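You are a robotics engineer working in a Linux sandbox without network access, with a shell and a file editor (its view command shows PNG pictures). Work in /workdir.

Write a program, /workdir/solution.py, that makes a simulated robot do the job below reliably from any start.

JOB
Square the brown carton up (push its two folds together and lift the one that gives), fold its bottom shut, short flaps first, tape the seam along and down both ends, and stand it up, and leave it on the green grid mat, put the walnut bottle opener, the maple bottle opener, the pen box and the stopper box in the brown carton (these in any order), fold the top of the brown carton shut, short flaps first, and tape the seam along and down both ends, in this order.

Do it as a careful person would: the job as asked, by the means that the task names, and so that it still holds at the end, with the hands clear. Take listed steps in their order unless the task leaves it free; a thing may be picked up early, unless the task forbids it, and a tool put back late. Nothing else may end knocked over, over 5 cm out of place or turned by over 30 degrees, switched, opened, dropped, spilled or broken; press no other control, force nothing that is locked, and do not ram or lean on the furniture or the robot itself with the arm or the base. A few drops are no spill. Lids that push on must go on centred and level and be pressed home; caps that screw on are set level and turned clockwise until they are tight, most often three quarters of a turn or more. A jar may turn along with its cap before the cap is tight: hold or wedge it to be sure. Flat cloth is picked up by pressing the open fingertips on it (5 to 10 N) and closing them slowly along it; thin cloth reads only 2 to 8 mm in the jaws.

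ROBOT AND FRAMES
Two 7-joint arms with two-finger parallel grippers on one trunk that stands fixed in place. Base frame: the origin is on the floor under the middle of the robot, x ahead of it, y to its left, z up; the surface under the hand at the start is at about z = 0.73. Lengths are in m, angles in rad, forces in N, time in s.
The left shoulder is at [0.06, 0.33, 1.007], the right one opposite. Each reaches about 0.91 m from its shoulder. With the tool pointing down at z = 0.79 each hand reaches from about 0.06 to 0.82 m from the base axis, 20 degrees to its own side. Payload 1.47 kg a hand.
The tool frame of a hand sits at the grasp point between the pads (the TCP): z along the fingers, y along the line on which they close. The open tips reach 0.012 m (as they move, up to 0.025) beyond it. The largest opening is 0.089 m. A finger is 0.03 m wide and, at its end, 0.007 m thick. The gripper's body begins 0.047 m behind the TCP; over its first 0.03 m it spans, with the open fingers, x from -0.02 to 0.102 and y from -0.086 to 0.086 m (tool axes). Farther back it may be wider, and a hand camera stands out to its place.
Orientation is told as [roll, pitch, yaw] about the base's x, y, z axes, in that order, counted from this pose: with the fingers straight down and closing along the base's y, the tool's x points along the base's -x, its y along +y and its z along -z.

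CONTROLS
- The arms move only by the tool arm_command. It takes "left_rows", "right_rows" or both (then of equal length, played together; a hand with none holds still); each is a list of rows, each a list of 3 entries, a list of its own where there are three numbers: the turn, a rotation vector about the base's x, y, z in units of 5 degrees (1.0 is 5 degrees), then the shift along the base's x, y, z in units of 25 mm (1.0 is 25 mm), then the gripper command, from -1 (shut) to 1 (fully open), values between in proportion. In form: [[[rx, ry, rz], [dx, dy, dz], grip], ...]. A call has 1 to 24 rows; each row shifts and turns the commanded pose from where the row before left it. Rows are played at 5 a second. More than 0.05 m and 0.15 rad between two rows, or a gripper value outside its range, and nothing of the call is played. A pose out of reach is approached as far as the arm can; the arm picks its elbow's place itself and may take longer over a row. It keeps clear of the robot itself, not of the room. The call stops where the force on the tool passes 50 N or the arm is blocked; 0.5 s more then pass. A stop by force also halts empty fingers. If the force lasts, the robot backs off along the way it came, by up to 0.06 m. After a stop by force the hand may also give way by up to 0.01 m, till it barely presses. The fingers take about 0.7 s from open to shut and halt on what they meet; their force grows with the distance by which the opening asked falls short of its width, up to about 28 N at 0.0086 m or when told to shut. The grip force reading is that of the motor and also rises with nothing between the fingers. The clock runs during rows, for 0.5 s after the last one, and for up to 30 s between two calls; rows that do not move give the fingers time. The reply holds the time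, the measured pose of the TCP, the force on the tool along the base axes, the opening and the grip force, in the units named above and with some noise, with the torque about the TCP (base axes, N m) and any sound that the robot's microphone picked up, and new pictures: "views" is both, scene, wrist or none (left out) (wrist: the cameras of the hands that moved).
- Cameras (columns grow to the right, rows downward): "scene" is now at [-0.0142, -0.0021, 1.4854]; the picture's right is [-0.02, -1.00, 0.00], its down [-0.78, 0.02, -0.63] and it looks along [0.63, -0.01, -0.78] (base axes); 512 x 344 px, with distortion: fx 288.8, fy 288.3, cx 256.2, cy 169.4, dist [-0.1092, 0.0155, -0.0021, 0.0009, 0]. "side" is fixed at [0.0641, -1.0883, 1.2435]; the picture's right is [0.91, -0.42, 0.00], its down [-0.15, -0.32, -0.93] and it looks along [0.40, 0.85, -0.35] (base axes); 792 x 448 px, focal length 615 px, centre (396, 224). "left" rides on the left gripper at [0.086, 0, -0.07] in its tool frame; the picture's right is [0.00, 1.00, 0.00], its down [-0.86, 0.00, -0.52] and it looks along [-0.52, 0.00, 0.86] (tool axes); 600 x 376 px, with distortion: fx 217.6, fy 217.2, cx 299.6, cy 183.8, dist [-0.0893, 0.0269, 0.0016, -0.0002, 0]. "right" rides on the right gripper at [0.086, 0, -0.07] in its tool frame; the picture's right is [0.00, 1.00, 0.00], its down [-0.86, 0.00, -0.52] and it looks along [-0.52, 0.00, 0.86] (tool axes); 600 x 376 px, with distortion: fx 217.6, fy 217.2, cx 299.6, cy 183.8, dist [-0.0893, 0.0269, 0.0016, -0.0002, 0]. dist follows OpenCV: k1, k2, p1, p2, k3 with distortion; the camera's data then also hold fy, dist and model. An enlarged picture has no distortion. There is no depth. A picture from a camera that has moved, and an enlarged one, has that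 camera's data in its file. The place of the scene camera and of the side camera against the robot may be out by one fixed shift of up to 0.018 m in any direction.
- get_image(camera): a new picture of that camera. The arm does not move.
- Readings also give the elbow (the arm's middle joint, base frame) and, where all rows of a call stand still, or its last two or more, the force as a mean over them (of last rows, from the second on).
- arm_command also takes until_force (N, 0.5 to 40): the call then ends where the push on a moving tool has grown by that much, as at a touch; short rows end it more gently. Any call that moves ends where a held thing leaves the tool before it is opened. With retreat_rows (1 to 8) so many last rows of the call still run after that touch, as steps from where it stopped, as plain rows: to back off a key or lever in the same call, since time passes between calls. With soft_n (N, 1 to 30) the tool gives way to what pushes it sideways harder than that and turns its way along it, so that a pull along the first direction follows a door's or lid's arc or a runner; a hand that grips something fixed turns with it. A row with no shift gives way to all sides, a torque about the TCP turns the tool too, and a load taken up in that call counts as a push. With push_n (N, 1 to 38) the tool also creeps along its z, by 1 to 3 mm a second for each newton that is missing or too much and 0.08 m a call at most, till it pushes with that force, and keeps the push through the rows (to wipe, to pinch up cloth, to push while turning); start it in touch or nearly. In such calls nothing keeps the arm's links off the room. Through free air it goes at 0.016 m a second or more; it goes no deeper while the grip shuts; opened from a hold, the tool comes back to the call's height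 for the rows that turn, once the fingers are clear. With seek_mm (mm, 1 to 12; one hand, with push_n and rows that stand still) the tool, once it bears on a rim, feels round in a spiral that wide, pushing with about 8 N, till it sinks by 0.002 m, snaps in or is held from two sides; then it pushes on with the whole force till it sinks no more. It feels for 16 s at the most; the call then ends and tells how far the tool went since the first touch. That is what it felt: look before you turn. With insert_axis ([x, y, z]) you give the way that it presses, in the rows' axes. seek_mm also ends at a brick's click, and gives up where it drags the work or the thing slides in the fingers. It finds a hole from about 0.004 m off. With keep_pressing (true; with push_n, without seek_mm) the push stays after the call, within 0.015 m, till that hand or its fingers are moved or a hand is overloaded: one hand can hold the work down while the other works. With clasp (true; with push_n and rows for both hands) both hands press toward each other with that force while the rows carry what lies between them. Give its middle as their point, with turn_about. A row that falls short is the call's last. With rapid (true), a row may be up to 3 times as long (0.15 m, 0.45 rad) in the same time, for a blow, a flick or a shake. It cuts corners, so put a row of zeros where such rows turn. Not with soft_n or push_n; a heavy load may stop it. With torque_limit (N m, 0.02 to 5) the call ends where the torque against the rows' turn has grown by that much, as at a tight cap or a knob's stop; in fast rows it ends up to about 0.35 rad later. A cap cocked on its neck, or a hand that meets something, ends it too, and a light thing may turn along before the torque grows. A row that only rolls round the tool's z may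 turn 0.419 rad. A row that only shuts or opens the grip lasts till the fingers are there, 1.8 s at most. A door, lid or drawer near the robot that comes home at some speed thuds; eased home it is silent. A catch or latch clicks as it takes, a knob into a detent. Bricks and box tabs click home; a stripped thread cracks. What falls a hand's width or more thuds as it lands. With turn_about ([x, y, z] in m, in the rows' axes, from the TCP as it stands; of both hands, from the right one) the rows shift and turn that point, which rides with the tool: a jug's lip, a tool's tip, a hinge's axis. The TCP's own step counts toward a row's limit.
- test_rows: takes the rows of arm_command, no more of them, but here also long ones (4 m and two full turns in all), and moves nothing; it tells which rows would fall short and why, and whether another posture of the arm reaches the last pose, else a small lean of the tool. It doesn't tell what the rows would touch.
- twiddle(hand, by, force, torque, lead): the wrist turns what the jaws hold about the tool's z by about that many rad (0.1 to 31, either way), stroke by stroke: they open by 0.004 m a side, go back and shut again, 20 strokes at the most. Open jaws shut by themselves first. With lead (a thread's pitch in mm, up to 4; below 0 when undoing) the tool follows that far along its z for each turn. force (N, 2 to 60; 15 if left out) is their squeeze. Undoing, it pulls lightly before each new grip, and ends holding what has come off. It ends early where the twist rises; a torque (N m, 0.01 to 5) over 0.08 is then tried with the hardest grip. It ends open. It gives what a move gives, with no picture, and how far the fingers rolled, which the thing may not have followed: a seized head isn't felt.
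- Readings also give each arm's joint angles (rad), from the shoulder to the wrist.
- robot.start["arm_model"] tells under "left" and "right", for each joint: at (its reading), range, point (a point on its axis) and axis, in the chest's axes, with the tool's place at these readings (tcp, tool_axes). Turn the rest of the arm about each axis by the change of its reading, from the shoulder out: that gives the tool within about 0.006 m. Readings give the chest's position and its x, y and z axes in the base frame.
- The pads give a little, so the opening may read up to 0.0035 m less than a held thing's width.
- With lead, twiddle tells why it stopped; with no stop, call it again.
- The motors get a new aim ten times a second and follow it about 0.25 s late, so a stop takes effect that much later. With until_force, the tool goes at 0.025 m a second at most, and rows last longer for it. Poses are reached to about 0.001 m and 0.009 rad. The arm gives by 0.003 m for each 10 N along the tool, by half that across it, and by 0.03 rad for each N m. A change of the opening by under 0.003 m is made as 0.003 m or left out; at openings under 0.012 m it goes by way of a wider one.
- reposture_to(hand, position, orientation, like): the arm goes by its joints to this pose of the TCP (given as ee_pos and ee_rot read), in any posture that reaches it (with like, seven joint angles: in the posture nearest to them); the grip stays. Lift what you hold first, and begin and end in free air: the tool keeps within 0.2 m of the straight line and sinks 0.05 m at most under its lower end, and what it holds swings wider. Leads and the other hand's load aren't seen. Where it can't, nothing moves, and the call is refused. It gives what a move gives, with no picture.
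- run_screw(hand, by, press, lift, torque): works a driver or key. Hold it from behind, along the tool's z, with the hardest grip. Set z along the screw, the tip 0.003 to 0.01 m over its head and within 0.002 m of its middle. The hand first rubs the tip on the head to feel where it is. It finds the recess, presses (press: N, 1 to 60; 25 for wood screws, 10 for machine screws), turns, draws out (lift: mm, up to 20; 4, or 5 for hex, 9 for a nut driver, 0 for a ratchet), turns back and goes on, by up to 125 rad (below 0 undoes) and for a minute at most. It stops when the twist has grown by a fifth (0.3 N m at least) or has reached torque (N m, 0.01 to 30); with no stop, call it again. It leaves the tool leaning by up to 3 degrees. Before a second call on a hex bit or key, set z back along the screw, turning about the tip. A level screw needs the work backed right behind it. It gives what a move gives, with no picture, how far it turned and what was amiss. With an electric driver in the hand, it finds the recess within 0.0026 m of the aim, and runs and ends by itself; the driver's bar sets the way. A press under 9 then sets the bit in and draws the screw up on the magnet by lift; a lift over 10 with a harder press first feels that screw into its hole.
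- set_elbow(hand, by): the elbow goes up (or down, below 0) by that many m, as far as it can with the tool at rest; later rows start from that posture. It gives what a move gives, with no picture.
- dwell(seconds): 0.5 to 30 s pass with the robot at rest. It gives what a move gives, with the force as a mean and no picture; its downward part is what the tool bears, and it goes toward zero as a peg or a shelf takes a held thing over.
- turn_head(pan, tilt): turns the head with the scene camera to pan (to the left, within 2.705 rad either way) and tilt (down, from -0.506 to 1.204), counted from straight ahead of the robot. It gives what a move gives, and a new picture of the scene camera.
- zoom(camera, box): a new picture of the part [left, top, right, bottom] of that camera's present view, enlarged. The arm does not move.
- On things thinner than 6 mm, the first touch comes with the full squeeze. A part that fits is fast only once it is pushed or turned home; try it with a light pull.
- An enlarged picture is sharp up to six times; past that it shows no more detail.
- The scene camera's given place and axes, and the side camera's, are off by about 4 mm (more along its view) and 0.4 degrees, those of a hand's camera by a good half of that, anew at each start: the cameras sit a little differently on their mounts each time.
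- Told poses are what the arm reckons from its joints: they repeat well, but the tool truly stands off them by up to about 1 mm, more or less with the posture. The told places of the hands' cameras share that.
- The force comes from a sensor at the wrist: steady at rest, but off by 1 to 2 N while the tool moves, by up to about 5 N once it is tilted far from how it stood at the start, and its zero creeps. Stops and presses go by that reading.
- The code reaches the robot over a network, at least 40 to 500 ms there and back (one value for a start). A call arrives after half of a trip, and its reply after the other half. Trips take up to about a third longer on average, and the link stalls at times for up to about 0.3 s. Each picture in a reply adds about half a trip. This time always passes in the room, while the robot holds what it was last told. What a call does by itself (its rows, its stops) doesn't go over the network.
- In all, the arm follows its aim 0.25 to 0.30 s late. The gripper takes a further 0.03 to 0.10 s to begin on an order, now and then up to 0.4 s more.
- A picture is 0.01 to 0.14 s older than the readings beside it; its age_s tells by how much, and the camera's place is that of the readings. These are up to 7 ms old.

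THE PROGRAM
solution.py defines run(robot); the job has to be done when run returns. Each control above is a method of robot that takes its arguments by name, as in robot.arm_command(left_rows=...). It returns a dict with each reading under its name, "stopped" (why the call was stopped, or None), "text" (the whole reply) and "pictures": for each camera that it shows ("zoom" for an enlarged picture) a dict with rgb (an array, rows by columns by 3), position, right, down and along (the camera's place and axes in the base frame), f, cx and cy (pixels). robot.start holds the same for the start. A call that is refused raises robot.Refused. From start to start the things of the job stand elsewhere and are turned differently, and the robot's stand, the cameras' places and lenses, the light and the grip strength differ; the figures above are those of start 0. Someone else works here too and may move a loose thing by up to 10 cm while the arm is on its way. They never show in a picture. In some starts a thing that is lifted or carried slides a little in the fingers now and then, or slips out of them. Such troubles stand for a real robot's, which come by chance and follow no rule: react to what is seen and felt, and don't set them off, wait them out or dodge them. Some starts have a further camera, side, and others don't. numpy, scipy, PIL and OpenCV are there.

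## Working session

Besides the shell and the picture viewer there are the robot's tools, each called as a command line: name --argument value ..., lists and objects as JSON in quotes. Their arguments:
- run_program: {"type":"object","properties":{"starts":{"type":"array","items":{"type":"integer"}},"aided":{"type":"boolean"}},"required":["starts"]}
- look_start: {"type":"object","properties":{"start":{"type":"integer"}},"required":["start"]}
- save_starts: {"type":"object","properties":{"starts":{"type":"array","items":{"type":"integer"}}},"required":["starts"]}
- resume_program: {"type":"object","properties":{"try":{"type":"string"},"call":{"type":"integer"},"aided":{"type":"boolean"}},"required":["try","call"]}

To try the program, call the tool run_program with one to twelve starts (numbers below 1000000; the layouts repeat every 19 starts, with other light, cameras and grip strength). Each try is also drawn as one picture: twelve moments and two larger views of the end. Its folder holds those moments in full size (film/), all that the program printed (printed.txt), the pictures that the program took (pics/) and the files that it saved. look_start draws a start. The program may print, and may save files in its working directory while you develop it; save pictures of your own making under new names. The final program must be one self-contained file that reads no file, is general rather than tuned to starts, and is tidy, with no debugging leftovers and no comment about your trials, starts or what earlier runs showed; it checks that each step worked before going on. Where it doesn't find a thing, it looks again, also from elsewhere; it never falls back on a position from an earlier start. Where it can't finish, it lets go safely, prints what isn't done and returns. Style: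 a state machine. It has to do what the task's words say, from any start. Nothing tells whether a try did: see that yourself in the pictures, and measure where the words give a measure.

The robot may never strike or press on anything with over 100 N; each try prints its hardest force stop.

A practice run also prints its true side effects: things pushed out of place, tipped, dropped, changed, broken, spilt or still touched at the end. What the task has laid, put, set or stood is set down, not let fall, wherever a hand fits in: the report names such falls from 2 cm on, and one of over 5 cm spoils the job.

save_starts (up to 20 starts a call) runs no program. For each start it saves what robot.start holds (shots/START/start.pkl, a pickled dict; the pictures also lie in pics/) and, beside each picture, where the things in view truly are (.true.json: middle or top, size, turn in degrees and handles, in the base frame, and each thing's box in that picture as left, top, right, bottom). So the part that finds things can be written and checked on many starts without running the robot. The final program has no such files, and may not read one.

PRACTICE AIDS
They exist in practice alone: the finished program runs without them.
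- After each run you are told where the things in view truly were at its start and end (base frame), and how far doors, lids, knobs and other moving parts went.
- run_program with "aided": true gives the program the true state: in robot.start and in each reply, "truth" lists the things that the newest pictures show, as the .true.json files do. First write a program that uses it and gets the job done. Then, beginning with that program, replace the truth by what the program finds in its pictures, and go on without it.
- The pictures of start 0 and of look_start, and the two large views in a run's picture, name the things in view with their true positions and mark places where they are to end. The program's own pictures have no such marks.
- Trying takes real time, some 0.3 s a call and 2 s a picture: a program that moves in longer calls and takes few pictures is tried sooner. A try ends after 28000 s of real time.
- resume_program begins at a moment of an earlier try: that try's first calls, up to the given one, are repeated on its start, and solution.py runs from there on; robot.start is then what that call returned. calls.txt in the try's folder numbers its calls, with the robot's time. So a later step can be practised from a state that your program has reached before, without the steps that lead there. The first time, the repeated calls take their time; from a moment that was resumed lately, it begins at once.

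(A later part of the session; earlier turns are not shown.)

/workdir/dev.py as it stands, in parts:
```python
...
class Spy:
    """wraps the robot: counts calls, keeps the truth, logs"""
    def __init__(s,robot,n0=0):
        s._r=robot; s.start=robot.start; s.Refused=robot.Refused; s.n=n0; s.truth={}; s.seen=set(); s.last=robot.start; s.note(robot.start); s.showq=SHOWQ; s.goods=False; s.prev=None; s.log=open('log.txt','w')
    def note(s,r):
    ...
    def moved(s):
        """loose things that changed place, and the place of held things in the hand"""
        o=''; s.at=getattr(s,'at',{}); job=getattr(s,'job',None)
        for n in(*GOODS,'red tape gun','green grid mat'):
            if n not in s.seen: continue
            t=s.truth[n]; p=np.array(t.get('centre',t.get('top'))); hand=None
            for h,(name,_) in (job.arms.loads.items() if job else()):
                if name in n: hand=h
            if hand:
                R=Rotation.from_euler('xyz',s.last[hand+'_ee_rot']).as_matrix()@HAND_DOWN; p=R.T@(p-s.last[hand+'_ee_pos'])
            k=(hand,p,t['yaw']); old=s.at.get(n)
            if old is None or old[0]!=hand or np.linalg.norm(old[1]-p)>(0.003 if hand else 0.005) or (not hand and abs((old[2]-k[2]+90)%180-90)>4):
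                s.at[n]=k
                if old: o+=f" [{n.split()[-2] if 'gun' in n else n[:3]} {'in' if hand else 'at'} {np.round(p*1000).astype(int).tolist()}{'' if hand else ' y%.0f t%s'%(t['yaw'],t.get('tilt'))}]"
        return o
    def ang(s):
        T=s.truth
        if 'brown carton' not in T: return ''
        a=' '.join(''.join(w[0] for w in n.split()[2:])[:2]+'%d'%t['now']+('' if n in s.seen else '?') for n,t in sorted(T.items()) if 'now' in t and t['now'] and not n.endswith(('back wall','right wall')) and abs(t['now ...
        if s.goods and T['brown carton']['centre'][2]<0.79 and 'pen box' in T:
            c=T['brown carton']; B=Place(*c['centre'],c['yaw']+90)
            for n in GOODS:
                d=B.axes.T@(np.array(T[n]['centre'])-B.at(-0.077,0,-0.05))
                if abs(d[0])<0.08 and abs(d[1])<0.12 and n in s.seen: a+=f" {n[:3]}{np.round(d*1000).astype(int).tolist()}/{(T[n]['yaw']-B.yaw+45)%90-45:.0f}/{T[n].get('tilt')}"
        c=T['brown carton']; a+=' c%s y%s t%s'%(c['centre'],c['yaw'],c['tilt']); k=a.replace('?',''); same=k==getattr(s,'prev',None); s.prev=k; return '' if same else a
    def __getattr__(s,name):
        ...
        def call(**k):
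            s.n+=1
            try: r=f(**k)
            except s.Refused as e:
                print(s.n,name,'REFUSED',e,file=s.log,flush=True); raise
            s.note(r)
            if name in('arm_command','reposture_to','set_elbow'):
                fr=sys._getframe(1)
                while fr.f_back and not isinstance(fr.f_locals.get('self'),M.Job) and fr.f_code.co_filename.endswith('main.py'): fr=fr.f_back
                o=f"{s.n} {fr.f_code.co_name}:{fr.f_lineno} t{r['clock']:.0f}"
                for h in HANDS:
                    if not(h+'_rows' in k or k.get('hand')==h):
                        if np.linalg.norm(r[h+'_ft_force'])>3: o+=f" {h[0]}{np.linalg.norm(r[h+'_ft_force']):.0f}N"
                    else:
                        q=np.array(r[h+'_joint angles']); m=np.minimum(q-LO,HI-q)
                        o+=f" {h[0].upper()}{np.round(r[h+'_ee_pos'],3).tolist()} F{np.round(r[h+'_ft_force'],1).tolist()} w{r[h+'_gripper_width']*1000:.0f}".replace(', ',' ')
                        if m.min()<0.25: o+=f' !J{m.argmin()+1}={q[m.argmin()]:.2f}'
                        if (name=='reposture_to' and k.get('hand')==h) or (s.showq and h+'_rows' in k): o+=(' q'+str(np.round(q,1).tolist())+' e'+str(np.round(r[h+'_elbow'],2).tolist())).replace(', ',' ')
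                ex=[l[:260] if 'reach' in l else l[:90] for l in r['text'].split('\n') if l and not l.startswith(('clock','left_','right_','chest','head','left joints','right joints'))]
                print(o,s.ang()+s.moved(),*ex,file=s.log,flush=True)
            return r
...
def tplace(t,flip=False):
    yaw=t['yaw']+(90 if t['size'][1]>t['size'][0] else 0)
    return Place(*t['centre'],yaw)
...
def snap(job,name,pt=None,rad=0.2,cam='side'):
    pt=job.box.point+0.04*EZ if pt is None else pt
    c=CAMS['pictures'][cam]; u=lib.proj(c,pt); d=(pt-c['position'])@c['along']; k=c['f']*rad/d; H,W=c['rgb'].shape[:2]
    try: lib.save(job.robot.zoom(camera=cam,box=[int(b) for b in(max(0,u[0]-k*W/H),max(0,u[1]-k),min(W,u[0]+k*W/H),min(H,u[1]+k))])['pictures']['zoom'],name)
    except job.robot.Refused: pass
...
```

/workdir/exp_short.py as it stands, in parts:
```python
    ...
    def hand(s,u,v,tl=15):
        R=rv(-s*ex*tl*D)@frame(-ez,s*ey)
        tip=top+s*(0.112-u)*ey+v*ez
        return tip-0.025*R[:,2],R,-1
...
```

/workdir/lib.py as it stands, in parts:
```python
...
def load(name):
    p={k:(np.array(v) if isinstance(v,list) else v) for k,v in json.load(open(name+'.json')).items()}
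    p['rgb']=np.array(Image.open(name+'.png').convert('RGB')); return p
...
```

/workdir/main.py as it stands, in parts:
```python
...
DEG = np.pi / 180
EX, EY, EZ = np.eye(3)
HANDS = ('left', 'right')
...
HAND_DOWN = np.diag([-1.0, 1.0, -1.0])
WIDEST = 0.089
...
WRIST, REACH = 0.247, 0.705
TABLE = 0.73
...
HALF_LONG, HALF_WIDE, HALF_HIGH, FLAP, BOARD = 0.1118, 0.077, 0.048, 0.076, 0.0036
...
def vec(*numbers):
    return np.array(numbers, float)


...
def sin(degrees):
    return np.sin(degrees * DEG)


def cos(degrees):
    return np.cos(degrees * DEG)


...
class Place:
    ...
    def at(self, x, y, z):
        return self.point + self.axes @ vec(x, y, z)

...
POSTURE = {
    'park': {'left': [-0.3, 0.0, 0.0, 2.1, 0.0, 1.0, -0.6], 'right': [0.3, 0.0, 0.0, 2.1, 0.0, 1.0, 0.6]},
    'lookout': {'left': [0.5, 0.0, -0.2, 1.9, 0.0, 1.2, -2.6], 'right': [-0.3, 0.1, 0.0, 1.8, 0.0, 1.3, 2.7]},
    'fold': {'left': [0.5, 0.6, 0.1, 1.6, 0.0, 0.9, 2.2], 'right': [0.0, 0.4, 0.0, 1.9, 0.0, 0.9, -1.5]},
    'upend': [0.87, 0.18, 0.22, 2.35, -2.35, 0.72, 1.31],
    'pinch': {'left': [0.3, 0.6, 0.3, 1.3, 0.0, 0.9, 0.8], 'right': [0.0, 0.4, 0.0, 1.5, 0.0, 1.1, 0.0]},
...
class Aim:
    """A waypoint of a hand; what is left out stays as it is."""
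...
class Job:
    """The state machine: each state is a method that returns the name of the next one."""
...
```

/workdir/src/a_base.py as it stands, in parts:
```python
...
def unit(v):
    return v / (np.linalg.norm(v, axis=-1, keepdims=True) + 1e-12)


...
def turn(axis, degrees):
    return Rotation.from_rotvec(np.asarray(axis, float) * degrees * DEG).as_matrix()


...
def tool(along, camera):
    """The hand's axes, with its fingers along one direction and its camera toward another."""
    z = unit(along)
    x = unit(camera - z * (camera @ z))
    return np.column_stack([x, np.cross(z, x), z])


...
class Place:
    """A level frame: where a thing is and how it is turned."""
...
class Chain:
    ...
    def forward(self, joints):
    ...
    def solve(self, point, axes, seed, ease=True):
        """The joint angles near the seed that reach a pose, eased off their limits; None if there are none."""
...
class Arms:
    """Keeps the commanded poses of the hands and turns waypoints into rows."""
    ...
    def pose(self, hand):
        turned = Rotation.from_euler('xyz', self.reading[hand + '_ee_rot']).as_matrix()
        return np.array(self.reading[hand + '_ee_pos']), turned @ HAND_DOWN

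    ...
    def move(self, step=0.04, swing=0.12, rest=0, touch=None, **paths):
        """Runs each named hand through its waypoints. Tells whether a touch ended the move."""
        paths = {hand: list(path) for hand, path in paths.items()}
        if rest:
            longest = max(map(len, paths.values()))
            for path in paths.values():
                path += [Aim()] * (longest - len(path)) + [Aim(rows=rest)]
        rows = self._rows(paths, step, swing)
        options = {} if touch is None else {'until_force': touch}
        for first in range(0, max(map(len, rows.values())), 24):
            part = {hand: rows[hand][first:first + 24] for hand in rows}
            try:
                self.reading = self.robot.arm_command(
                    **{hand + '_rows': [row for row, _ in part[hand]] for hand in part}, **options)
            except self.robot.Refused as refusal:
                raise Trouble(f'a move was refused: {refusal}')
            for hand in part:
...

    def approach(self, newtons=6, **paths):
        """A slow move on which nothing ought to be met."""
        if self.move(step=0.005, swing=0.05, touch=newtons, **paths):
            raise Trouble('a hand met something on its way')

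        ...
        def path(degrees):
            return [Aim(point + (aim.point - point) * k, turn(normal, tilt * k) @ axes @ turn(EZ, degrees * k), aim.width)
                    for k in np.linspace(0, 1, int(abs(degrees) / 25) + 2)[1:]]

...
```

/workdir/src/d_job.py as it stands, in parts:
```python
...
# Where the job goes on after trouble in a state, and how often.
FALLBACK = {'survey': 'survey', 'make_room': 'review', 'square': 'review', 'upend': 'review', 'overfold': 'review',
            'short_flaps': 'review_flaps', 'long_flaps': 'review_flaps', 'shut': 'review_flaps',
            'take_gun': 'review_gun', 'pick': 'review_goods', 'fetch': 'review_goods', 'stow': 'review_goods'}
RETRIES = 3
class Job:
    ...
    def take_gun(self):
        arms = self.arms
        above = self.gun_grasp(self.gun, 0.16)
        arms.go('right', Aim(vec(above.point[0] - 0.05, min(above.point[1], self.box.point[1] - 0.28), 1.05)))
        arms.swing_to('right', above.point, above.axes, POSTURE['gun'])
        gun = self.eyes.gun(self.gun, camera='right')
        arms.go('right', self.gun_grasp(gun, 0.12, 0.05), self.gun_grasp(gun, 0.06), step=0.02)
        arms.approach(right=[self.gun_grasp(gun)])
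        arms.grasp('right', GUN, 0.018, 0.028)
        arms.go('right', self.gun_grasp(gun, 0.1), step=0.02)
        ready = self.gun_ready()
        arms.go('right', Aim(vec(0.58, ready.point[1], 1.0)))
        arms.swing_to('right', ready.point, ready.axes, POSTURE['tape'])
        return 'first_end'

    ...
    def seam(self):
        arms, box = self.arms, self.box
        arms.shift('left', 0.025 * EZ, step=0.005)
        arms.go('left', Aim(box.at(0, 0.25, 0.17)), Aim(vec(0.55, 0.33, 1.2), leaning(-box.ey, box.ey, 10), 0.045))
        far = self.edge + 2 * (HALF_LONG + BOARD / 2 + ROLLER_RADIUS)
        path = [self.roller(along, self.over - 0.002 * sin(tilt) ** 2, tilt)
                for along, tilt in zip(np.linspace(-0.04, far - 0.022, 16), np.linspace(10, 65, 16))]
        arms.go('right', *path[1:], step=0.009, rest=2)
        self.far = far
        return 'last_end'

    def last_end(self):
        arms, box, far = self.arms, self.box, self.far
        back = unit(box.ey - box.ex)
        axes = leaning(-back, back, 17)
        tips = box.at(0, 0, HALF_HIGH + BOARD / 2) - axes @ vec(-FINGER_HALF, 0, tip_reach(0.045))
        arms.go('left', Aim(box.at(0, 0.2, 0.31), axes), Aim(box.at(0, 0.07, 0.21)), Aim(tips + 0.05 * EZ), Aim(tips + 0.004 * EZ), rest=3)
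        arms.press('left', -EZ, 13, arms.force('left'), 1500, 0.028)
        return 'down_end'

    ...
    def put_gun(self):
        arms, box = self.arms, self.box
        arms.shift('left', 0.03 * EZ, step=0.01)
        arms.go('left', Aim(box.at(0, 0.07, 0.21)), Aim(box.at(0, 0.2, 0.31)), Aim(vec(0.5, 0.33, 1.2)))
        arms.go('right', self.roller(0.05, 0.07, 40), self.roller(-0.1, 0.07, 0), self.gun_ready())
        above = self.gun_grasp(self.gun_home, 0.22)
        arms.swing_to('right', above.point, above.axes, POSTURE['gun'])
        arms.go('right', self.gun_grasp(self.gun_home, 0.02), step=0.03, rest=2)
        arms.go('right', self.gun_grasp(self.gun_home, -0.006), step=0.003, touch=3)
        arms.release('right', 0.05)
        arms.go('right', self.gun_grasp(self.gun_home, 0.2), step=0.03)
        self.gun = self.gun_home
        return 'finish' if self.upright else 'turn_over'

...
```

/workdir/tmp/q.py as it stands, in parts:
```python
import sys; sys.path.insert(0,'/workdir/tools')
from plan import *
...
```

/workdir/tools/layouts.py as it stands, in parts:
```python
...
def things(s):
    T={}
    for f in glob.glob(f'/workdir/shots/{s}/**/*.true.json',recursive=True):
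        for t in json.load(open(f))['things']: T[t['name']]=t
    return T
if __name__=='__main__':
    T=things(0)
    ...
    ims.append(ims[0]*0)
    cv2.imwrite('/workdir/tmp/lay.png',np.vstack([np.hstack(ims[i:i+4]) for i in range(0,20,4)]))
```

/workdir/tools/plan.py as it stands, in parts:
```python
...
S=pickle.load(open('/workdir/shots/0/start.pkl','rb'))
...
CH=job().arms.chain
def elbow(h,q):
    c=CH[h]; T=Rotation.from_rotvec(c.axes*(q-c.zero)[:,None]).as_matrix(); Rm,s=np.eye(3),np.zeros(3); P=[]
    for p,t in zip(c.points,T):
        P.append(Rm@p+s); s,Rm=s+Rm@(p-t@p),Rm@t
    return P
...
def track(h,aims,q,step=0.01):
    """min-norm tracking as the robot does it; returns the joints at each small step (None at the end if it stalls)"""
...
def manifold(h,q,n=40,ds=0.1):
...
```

```bash
cd /workdir && sed -i "s/o=''; s.at=getattr(s,'at',{}); job=getattr(s,'job',None)/o=''; job=s.job/; s/s.showq=SHOWQ;/s.showq=SHOWQ; s.at={}; s.job=None;/" dev.py && cat > tools/dry.py <<'E'
"""kinematic dry run with min-norm tracking: spare reach and joint limits per state"""
import sys,json,os; sys.path.insert(0,'/workdir/tools')
from layouts import things
from plan import *
from dev import tplace
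import dev
class Fake:
    class Refused(Exception): pass
    def __init__(s,S,T):
        s.start=S; s.r={k:v for k,v in S.items() if k!='pictures'}; s.r.update(stopped=None,text='heard: rip snap',truth=list(T.values())); s.pose={h:(np.array(S[h+'_ee_pos']),HAND_DOWN) for h in HANDS}; s.q={h:np.array(S[h+'_joint angles']) for h in HANDS}; s.bad={}; s.state=''; s.n=0
    def where(s):
        fr=sys._getframe(1)
        while not isinstance(fr.f_locals.get('self'),M.Job): fr=fr.f_back
        return fr
    def note(s,k,v):
        fr=s.where(); J=fr.f_locals['self']; k=f"{s.state}{J.waiting[0][:3] if s.state in('stow','pick','fetch') else '^'*J.upright}:{fr.f_lineno} {k}"; s.bad[k]=min(s.bad.get(k,9),v)
    def put(s,h,p,R,seed=None):
        s.pose[h]=p,R; sp=REACH-np.linalg.norm(p-WRIST*R[:,2]-CH[h].points[1])
        if sp<0.008: s.note(h[0]+'reach',sp)
        q=track(h,[Aim(p,R)],s.q[h],0.03)[-1] if seed is None else CH[h].solve(p,R,np.array(seed),ease=False)
        if q is None:
            if sp>0.008: s.note(h[0]+'STALL',0)
        else:
            s.q[h]=q; m=np.minimum(q-CH[h].low,CH[h].high-q)
            if m.min()<0.02: s.note(h[0]+f'J{m.argmin()+1}',m.min())
        s.r[h+'_ee_pos']=p; s.r[h+'_ee_rot']=Rotation.from_matrix(R@HAND_DOWN).as_euler('xyz'); s.r[h+'_joint angles']=s.q[h]
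    def arm_command(s,**k):
        fr=s.where(); J=fr.f_locals['self']
        for h in HANDS:
            p,R=s.pose[h]; rows=k.get(h+'_rows',[])
            for i,(t,d,g) in enumerate(rows):
                assert np.linalg.norm(d)<=2.0001 and np.linalg.norm(t)*5*DEG<=0.1501,(fr.f_lineno,t,d)
                p=p+np.array(d)*0.025; R=turn(t,5)@R
                if i%2==1 or i==len(rows)-1: s.put(h,p,R)
                s.r[h+'_gripper_width']=max((g+1)/2*WIDEST,{'left':0.04 if s.state in('pick','stow','fetch') else 0.003,'right':0.022 if s.state in('take_gun','first_end','seam','last_end','down_end','put_gun') else 0.003}[h])
            out=unit((s.pose[h][0]-s.pose[HANDS[h=='left']][0])); s.r[h+'_ft_force']=out*(s.n if s.state=='turn_over' else 0)
        s.n+=3*(s.state=='turn_over'); guard=False; f=sys._getframe(1)
        while f: guard|=f.f_code.co_name=='approach'; f=f.f_back
        s.r['stopped']='touch' if 'until_force' in k and not guard else None
        return dict(s.r)
    def reposture_to(s,hand,position,orientation,like):
        q0=s.q[hand]; s.put(hand,np.array(position),Rotation.from_euler('xyz',orientation).as_matrix()@HAND_DOWN,like); s.r['stopped']=None
        p=np.array([CH[hand].forward(q0+(s.q[hand]-q0)*k)[0] for k in np.linspace(0,1,11)]); a,b=p[0],p[-1]
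        t=np.clip((p-a)@(b-a)/((b-a)@(b-a)+1e-9),0,1); d=np.linalg.norm(p-a-t[:,None]*(b-a),axis=1).max(); sink=min(a[2],b[2])-p[:,2].min()
        if d>0.2: s.note(hand[0]+'swing',0.2-d)
        if sink>0.05: s.note(hand[0]+'sink',0.05-sink)
        return dict(s.r)
GUNS=json.load(open('/workdir/tools/guns.json'))
def dry(n):
    T=things(n); r=Fake(pickle.load(open(f'/workdir/shots/{n}/start.pkl','rb')),T); m=T['green grid mat']['top']; t=T['brown carton']
    class E:
        def __init__(s,*a): s.first=True
        def __getattr__(s,k): return lambda *a,**kw:None
        def calibrate(s,v): return Place(*m,0)
        def good(s,name,guess,span=None,*a,**k): return tplace(T[name]) if span and span[0]>0.2 else guess
        def gun(s,*a,**k): return Place(*GUNS[str(n)])
        def flat_carton(s,guess,*a):
            if s.first: s.first=False; return Place(*t['centre'][:2],TABLE,t['yaw']+90)
            return guess
        def lying_carton(s,guess): return guess
        def standing_carton(s,guess,*a,**k): return guess,np.array(a[0])
        def in_hand(s,hand,name,hold): return hold
        def tape_run(s,*a,**k): return 0.04
    os.chdir('/workdir/tmp'); spy=dev.Spy(r)
    M.Eyes=E; M.Arms.press=lambda s,*a:0.008; j=spy.job=M.Job(spy); st='survey'; seq=[]
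    try:
        while st!='stop':
            r.state=st; old=st; st=getattr(j,st)()
            if old==st=='make_room': st='square'; seq.append('drag')
            if st=='fetch': seq.append('fetch '+j.waiting[0][:3])
    except Trouble as e: seq.append(f'TROUBLE {r.state} {e}')
    print(n,np.round(j.box.point[:2],3),seq,'; '.join(f'{k} {v:.3f}' for k,v in r.bad.items() if ' lJ' not in k and ' rJ' not in k or '-v' in sys.argv),flush=True)
if __name__=='__main__':
    for n in (list(map(int,[a for a in sys.argv[1:] if a!='-v'])) or range(19)): dry(n)
E
time python3 tools/dry.py 2>&1 | cut -c1-420
```

```text
0 [ 0.55 -0.15] [] upend:991 lSTALL 0.000; upend:993 lSTALL 0.000; upend:994 lSTALL 0.000; overfold:1009 lswing -0.062; turn_over:1214 rsink -0.016; finish^:1348 lsink -0.084
1 [ 0.55 -0.15] [] upend:991 lSTALL 0.000; upend:993 lSTALL 0.000; upend:994 lSTALL 0.000; overfold:1009 lswing -0.058; finish^:1348 lsink -0.084
2 [ 0.596 -0.192] ['drag', 'fetch sto'] square:931 lreach -0.003; square:936 lreach 0.006; square:964 lreach -0.008; upend:991 lSTALL 0.000; upend:991 lreach 0.003; upend:993 lreach 0.005; upend:993 lSTALL 0.000; upend:994 lSTALL 0.000; overfold:1009 lswing -0.140; last_end:1157 lreach 0.006; put_gun:1178 lreach 0.004; turn_over:1214 rsink -0.001; picksto:1288 lreach 0.005; picksto:1289 lreach 0.005; picksto:1293 lre
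3 [ 0.55 -0.15] ['drag'] upend:991 lSTALL 0.000; upend:993 lSTALL 0.000; upend:994 lSTALL 0.000; overfold:1009 lswing -0.062; finish^:1348 lsink -0.084
4 [ 0.55 -0.1 ] [] upend:985 lSTALL 0.000; upend:991 lSTALL 0.000; upend:993 lSTALL 0.000; upend:994 lSTALL 0.000; overfold:1009 lswing -0.049; finish^:1348 lsink -0.079
Traceback (most recent call last):
  File "/workdir/tools/dry.py", line 74, in <module>
    for n in (list(map(int,[a for a in sys.argv[1:] if a!='-v'])) or range(19)): dry(n)
                                                                                 ~~~^^^
  File "/workdir/tools/dry.py", line 68, in dry
    r.state=st; old=st; st=getattr(j,st)()
                           ~~~~~~~~~~~~~^^
  File "/workdir/main.py", line 1344, in stow
    arms.park('left')
    ~~~~~~~~~^^^^^^^^
  File "/workdir/main.py", line 356, in park
    self.swing_to(hand, PARK[hand], tool(-EZ, EX), POSTURE['park'][hand])
    ~~~~~~~~~~~~~^^^^^^^^^^^^^^^^^^^^^^^^^^^^^^^^^^^^^^^^^^^^^^^^^^^^^^^^
  File "/workdir/main.py", line 340, in swing_to
    self.reading = self.robot.reposture_to(
                   ~~~~~~~~~~~~~~~~~~~~~~~^
  File "/workdir/dev.py", line 46, in call
    try: r=f(**k)
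           ~^^^^^
  File "/workdir/tools/dry.py", line 45, in reposture_to
    if d>0.2: s.note(hand[0]+'swing',0.2-d)
              ~~~~~~^^^^^^^^^^^^^^^^^^^^^^^
  File "/workdir/tools/dry.py", line 16, in note
    fr=s.where(); J=fr.f_locals['self']; k=f"{s.state}{J.waiting[0][:3] if s.state in('stow','pick','fetch') else '^'*J.upright}:{fr.f_lineno} {k}"; s.bad[k]=min(s.bad.get(k,9),v)
                                                       ~~~~~~~~~^^^
IndexError: list index out of range
real	0m11.487s
user	0m11.618s
sys	0m0.062s
```

```bash
cd /workdir && sed -i "s/{J.waiting\[0\]\[:3\] if/{(J.waiting+['end'])[0][:3] if/" tools/dry.py && D=runs/045_start2 W=200 tools/lg upend | head -14; sed -n '985p;991,994p' main.py; python3 - <<'E'
import pickle,numpy as np,sys
sys.path.insert(0,'/workdir'); import main
for f in('045_start2/m056_overfold','041_start0/m0*_overfold'):
    import glob
    for g in glob.glob(f'runs/{f}.pkl'): print(np.round(pickle.load(open(g,'rb'))['reading']['left_joint angles'],2))
E
```

```text
== upend
   see opened carton scene 1 q0.88 [57] err [ 1.6 -0.3] -0.0 sh57
50 upend:865 t102 L[0.395 -0.169 0.938] F[0.5 0.7 -0.2] w50 q[0.6 0.2 0.4 2.2 -2.8 0.6 1.6] e[0.13 0.25 1.29] 
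51 upend:866 t105 L[0.447 -0.225 0.864] F[0.5 0.4 -0.1] w80 !J5=-2.85 
52 upend:867 t108 L[0.453 -0.225 0.888] F[0.8 0.3 -0.1] w4 !J5=-2.85 bb-14 lw43 c[0.545, -0.197, 0.748] y-90.0 t10
53 upend:871 t114 L[0.6 -0.196 1.001] F[0.0 -0.2 -1.2] w4 bb-6 lw57 c[0.486, -0.197, 0.86] y-90.0 t79
54 upend:871 t116 L[0.619 -0.196 1.0] F[0.2 0.0 -1.7] w4 bb-6 lw57 c[0.474, -0.198, 0.891] y-90.0 t93
55 upend:873 t119 L[0.613 -0.195 0.971] F[0.4 -0.7 0.7] w4 lw58 c[0.481, -0.197, 0.854] y-90.0 t90
56 upend:874 t123 L[0.564 0.054 1.06] F[0.1 -0.1 -0.2] w40 
== overfold
   see standing carton scene 1 q0.87 [59, 0, 0, -2, 7] err [ 1.1 -0.4] 0.7 sh58
58 overfold:889 t128 L[0.548 -0.125 1.04] F[-0.1 -0.2 -0.7] w40 q[0.5 0.5 0.4 1.3 -0.3 1.2 0.4] e[0.21 0.23 1.24] 
59 overfold:889 t130 R[0.548 -0.348 1.039] F[-0.4 0.1 -0.4] w50 q[0.1 -0.1 -0.1 2.0 -0.2 1.0 0.7] e[0.07 -0.33 1.3] 
60 overfold:890 t134 L[0.548 -0.125 0.955] F[0.3 0.8 -0.4] w4 R[0.548 -0.35 0.956] F[-0.7 -0.8 -0.4] w4 lw58 c[0.48, -0.198, 0.854] y-90.0 t90
        arms.swing_to('left', flap - 0.08 * ahead + 0.05 * EZ, pitched(25), POSTURE['upend'])
        arms.go('left', Aim(raised + 0.02 * box.ex + 0.07 * EZ, pitched(45)), Aim(box.at(x - 0.02, y, 0.27), pitched(80)),
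                Aim(box.at(x + 0.005, y, 0.27), pitched(100)), step=0.01, swing=0.05)
        arms.go('left', Aim(box.at(x + 0.005, y, 0.249)), Aim(box.at(x, y, 0.239), pitched(90)), step=0.005, swing=0.05)
        arms.go('left', Aim(width=0.04, rows=4), Aim(box.at(x, y + 0.05, 0.30)), Aim(box.at(x - 0.05, y + 0.25, 0.33)), step=0.025)
[-0.95  1.02  1.7   1.84 -0.45  0.94 -0.84]
```

```bash
cd /workdir && cat > tmp/q.py <<'E'
import sys; sys.path.insert(0,'/workdir/tools')
from plan import *
def aims(box,matx,roll=-45):
    hinge = box.at(-HALF_HIGH, 0.04 - HALF_WIDE * cos(box.shear), 0.15 * sin(box.shear) + 0.005)
    pitched=lambda d: box.axes @ turn(EY, d) @ turn(EZ, roll) @ tool(EX, -EY)
    flap = hinge + box.axes @ vec(-0.064, 0, 0.003); raised = hinge + box.axes @ turn(EY, 25) @ vec(-0.064, 0, 0); ahead = pitched(25)[:, 2]
    x = 0.06 + max(matx - 0.085, min(box.point[0], 0.55)) - box.point[0]; y = 0.07 - HALF_WIDE * cos(box.shear)
    return [Aim(flap - 0.08 * ahead + 0.05 * EZ, pitched(25)),Aim(flap),Aim(raised),Aim(raised + 0.02 * box.ex + 0.07 * EZ, pitched(45)), Aim(box.at(x - 0.02, y, 0.27), pitched(80)),
                Aim(box.at(x + 0.005, y, 0.27), pitched(100)),Aim(box.at(x, y, 0.239), pitched(90)),Aim(box.at(x, y + 0.05, 0.30)), Aim(box.at(x - 0.05, y + 0.25, 0.33))]
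if __name__=='__main__':
  c=CH['left']
  for bx,by,mx in((0.558,-0.197,0.638),(0.54,-0.11,0.588),(0.508,-0.06,0.488)):
    A=aims(Place(bx,by,TABLE,0,57),mx); q0=c.solve(A[0].point,A[0].axes,np.array(POSTURE['upend'])); print('box',bx,by,q0)
    for q in manifold('left',q0)[::4]:
        T=track('left',A[1:],q); ok=T[-1] is not None; T=np.array([t for t in T if t is not None])
        print('  ',q,ok,len(T),'J5 %.2f %.2f'%(T[:,4].min(),T[:,4].max()),'minJ6 %.2f'%T[:,5].min(),'step %.2f'%np.abs(np.diff(T,axis=0)).max(),'end',T[-1],elbow('left',q)[3],'|',elbow('left',T[-1])[3])
E
python3 tmp/q.py
```

```text
box 0.558 -0.197 [ 0.68  0.11  0.31  2.33 -2.86  0.58  1.66]
   [-0.54  2.03  1.57  2.49 -2.95  1.23 -0.2 ] True 83 J5 -3.05 -1.39 minJ6 1.02 step 0.07 end [-0.59  1.89  2.36  1.76 -1.39  1.69 -0.43] [0.31 0.42 0.88] | [0.32 0.46 0.95]
   [-0.53  1.73  1.56  2.47 -2.86  1.16  0.04] True 83 J5 -3.03 -1.30 minJ6 1.00 step 0.07 end [-0.67  1.81  2.26  1.77 -1.3   1.59 -0.45] [0.34 0.43 0.96] | [0.32 0.48 0.97]
   [-0.52  1.44  1.55  2.45 -2.79  1.08  0.29] True 83 J5 -2.97 -1.10 minJ6 0.82 step 0.07 end [-0.8   1.62  2.08  1.79 -1.1   1.39 -0.51] [0.34 0.43 1.04] | [0.3  0.51 1.02]
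   [-0.51  1.15  1.52  2.43 -2.75  0.98  0.54] True 83 J5 -2.93 -0.90 minJ6 0.56 step 0.08 end [-0.89  1.43  1.93  1.81 -0.9   1.22 -0.6 ] [0.32 0.41 1.12] | [0.28 0.52 1.07]
   [-0.48  0.86  1.49  2.41 -2.73  0.87  0.79] True 83 J5 -2.91 -0.71 minJ6 0.29 step 0.12 end [-0.96  1.25  1.83  1.83 -0.71  1.1  -0.71] [0.28 0.39 1.19] | [0.26 0.52 1.11]
   [-0.42  0.59  1.42  2.38 -2.74  0.77  1.05] True 83 J5 -2.89 -0.55 minJ6 0.04 step 0.23 end [-0.99  1.12  1.76  1.84 -0.55  1.02 -0.81] [0.24 0.35 1.25] | [0.24 0.52 1.14]
   [-0.3   0.36  1.29  2.36 -2.77  0.68  1.3 ] True 83 J5 -2.89 -0.50 minJ6 -0.12 step 0.44 end [-1.    1.08  1.75  1.85 -0.5   1.   -0.84] [0.19 0.32 1.28] | [0.24 0.52 1.15]
   [-0.08  0.22  1.07  2.34 -2.81  0.63  1.48] False 36 J5 -2.89 -1.94 minJ6 -0.98 step 0.30 end [ 0.72  0.97 -0.41  0.71 -2.11 -0.98  1.65] [0.15 0.29 1.29] | [0.28 0.17 1.13]
   [ 0.19  0.15  0.8   2.33 -2.83  0.6   1.57] False 36 J5 -2.89 -2.34 minJ6 -0.93 step 0.22 end [ 0.64  0.97 -0.16  0.67 -2.35 -0.93  1.73] [0.13 0.28 1.29] | [0.28 0.18 1.13]
   [ 0.47  0.12  0.52  2.33 -2.85  0.59  1.63] False 36 J5 -2.90 -2.67 minJ6 -0.90 step 0.23 end [ 0.55  0.98  0.14  0.63 -2.67 -0.9   1.85] [0.12 0.27 1.29] | [0.29 0.18 1.13]
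   [ 0.75  0.11  0.24  2.33 -2.86  0.58  1.67] False 36 J5 -3.03 -2.86 minJ6 -0.88 step 0.24 end [ 0.48  1.01  0.45  0.6  -3.01 -0.88  1.98] [0.11 0.26 1.29] | [0.29 0.18 1.12]
   [ 1.03  0.11 -0.04  2.32 -2.87  0.57  1.71] False 36 J5 -3.05 -2.87 minJ6 -0.88 step 0.24 end [ 0.48  1.01  0.47  0.6  -3.03 -0.88  1.99] [0.11 0.26 1.29] | [0.29 0.18 1.12]
   [ 1.31  0.12 -0.32  2.32 -2.89  0.56  1.75] False 36 J5 -3.05 -2.89 minJ6 -0.88 step 0.24 end [ 0.48  1.01  0.47  0.6  -3.03 -0.88  1.99] [0.1  0.25 1.29] | [0.29 0.18 1.12]
   [ 1.59  0.13 -0.6   2.32 -2.9   0.55  1.8 ] False 36 J5 -3.05 -2.90 minJ6 -0.88 step 0.24 end [ 0.48  1.01  0.47  0.6  -3.03 -0.88  1.99] [0.09 0.25 1.29] | [0.29 0.18 1.12]
   [ 1.86  0.17 -0.88  2.31 -2.93  0.54  1.88] False 36 J5 -3.05 -2.93 minJ6 -0.88 step 0.24 end [ 0.48  1.01  0.47  0.6  -3.03 -0.88  1.99] [0.07 0.24 1.29] | [0.29 0.18 1.12]
   [ 2.12  0.26 -1.13  2.31 -2.98  0.52  2.02] False 36 J5 -3.05 -2.98 minJ6 -0.88 step 0.24 end [ 0.48  1.01  0.47  0.6  -3.03 -0.88  1.99] [0.05 0.22 1.28] | [0.29 0.18 1.12]
box 0.54 -0.11 [ 1.04 -0.14 -0.14  2.61 -3.02  0.6   1.79]
   [ 0.69 -0.14  0.21  2.61 -3.04  0.6   1.85] False 40 J5 -3.05 -3.04 minJ6 -1.05 step 0.22 end [ 0.23  1.    0.65  0.66 -3.05 -1.05  1.95] [0.06 0.31 1.3 ] | [0.31 0.24 1.13]
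   [ 0.97 -0.13 -0.07  2.61 -3.03  0.6   1.81] False 40 J5 -3.05 -3.03 minJ6 -1.05 step 0.22 end [ 0.23  1.    0.65  0.66 -3.05 -1.05  1.95] [0.07 0.32 1.3 ] | [0.31 0.24 1.13]
   [ 1.25 -0.14 -0.35  2.61 -3.01  0.61  1.75] False 40 J5 -3.05 -3.01 minJ6 -1.05 step 0.22 end [ 0.23  1.    0.65  0.66 -3.05 -1.05  1.95] [0.08 0.33 1.3 ] | [0.31 0.24 1.13]
   [ 1.52 -0.17 -0.64  2.61 -2.99  0.61  1.69] False 40 J5 -3.05 -2.99 minJ6 -1.05 step 0.24 end [ 0.23  1.    0.65  0.66 -3.05 -1.05  1.95] [0.09 0.34 1.3 ] | [0.31 0.24 1.13]
   [ 1.79 -0.22 -0.91  2.61 -2.97  0.62  1.6 ] False 40 J5 -3.05 -2.97 minJ6 -1.05 step 0.53 end [ 0.23  1.    0.65  0.66 -3.05 -1.05  1.95] [0.11 0.35 1.3 ] | [0.31 0.24 1.13]
   [ 2.02 -0.33 -1.16  2.62 -2.92  0.65  1.44] False 40 J5 -3.05 -2.92 minJ6 -1.05 step 0.57 end [ 0.23  1.    0.65  0.66 -3.05 -1.05  1.95] [0.14 0.38 1.29] | [0.31 0.24 1.13]
   [ 2.17 -0.53 -1.34  2.64 -2.87  0.7   1.19] False 33 J5 -3.05 -2.39 minJ6 -0.45 step 0.44 end [ 3.05 -0.61 -2.26  1.52 -3.05 -0.45  1.83] [0.18 0.41 1.27] | [0.26 0.31 1.23]
   [ 2.23 -0.78 -1.43  2.66 -2.82  0.77  0.91] False 33 J5 -3.05 -1.91 minJ6 -0.45 step 0.53 end [ 3.05 -0.61 -2.26  1.52 -3.05 -0.45  1.83] [0.22 0.46 1.22] | [0.26 0.31 1.23]
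   [ 2.26 -1.04 -1.5   2.68 -2.8   0.86  0.64] True 83 J5 -3.01 -0.65 minJ6 0.24 step 0.15 end [ 1.97 -1.3  -1.25  1.9  -0.65  1.21 -0.82] [0.26 0.49 1.16] | [0.21 0.57 1.1 ]
   [ 2.27 -1.32 -1.55  2.7  -2.8   0.95  0.37] True 83 J5 -3.02 -0.85 minJ6 0.61 step 0.08 end [ 2.05 -1.49 -1.15  1.87 -0.85  1.34 -0.69] [0.28 0.51 1.08] | [0.24 0.57 1.05]
   [ 2.26 -1.6  -1.61  2.72 -2.83  1.04  0.11] True 83 J5 -3.04 -1.05 minJ6 0.90 step 0.07 end [ 2.17 -1.7  -1.    1.85 -1.05  1.52 -0.59] [0.29 0.52 1.  ] | [0.26 0.55 1.  ]
   [ 2.23 -1.89 -1.67  2.74 -2.87  1.12 -0.14] True 83 J5 -3.05 -1.15 minJ6 0.98 step 0.13 end [ 2.25 -1.8  -0.9   1.84 -1.15  1.63 -0.54] [0.27 0.52 0.91] | [0.28 0.53 0.97]
box 0.508 -0.06 [ 1.39 -0.4  -0.57  2.81 -2.99  0.61  1.57]
   [ 1.02 -0.35 -0.16  2.8  -3.04  0.59  1.77] False 41 J5 -3.05 -2.09 minJ6 -0.91 step 0.37 end [ 3.05 -0.81 -2.29  1.14 -3.05 -0.91  1.91] [0.04 0.38 1.3 ] | [0.3  0.31 1.19]
   [ 1.27 -0.38 -0.43  2.81 -3.01  0.6   1.64] False 41 J5 -3.05 -2.09 minJ6 -0.91 step 0.37 end [ 3.05 -0.81 -2.29  1.14 -3.05 -0.91  1.91] [0.06 0.4  1.3 ] | [0.3  0.31 1.19]
   [ 1.51 -0.44 -0.7   2.81 -2.97  0.62  1.48] False 41 J5 -3.05 -2.09 minJ6 -0.91 step 0.37 end [ 3.05 -0.81 -2.29  1.14 -3.05 -0.91  1.91] [0.09 0.42 1.29] | [0.3  0.31 1.19]
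   [ 1.72 -0.55 -0.95  2.82 -2.92  0.65  1.29] False 41 J5 -3.05 -2.09 minJ6 -0.91 step 0.37 end [ 3.05 -0.81 -2.29  1.14 -3.05 -0.91  1.91] [0.12 0.45 1.27] | [0.3  0.31 1.19]
   [ 1.87 -0.72 -1.16  2.84 -2.87  0.7   1.05] False 41 J5 -3.05 -2.09 minJ6 -0.91 step 0.28 end [ 3.05 -0.81 -2.29  1.14 -3.05 -0.91  1.91] [0.16 0.49 1.24] | [0.3  0.31 1.19]
   [ 1.96 -0.94 -1.32  2.86 -2.83  0.76  0.78] False 41 J5 -3.05 -2.09 minJ6 -0.91 step 0.22 end [ 3.05 -0.81 -2.29  1.14 -3.05 -0.91  1.91] [0.19 0.52 1.19] | [0.3  0.31 1.19]
   [ 2.   -1.19 -1.45  2.88 -2.81  0.84  0.51] False 41 J5 -3.05 -2.08 minJ6 -0.91 step 0.37 end [ 3.05 -0.81 -2.29  1.14 -3.05 -0.91  1.91] [0.22 0.55 1.12] | [0.3  0.31 1.19]
   [ 2.01 -1.45 -1.56  2.9  -2.81  0.93  0.24] False 41 J5 -3.05 -2.08 minJ6 -0.91 step 0.58 end [ 3.05 -0.81 -2.29  1.14 -3.05 -0.91  1.91] [0.23 0.57 1.04] | [0.3  0.31 1.19]
   [ 1.99 -1.71 -1.68  2.92 -2.84  1.01 -0.02] False 41 J5 -3.05 -2.08 minJ6 -0.91 step 0.58 end [ 3.05 -0.81 -2.29  1.14 -3.05 -0.91  1.91] [0.23 0.57 0.96] | [0.3  0.31 1.19]
   [ 1.94 -1.96 -1.82  2.93 -2.89  1.08 -0.27] False 41 J5 -3.05 -2.08 minJ6 -0.91 step 0.58 end [ 3.05 -0.81 -2.29  1.14 -3.05 -0.91  1.91] [0.2  0.56 0.88] | [0.3  0.31 1.19]
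```

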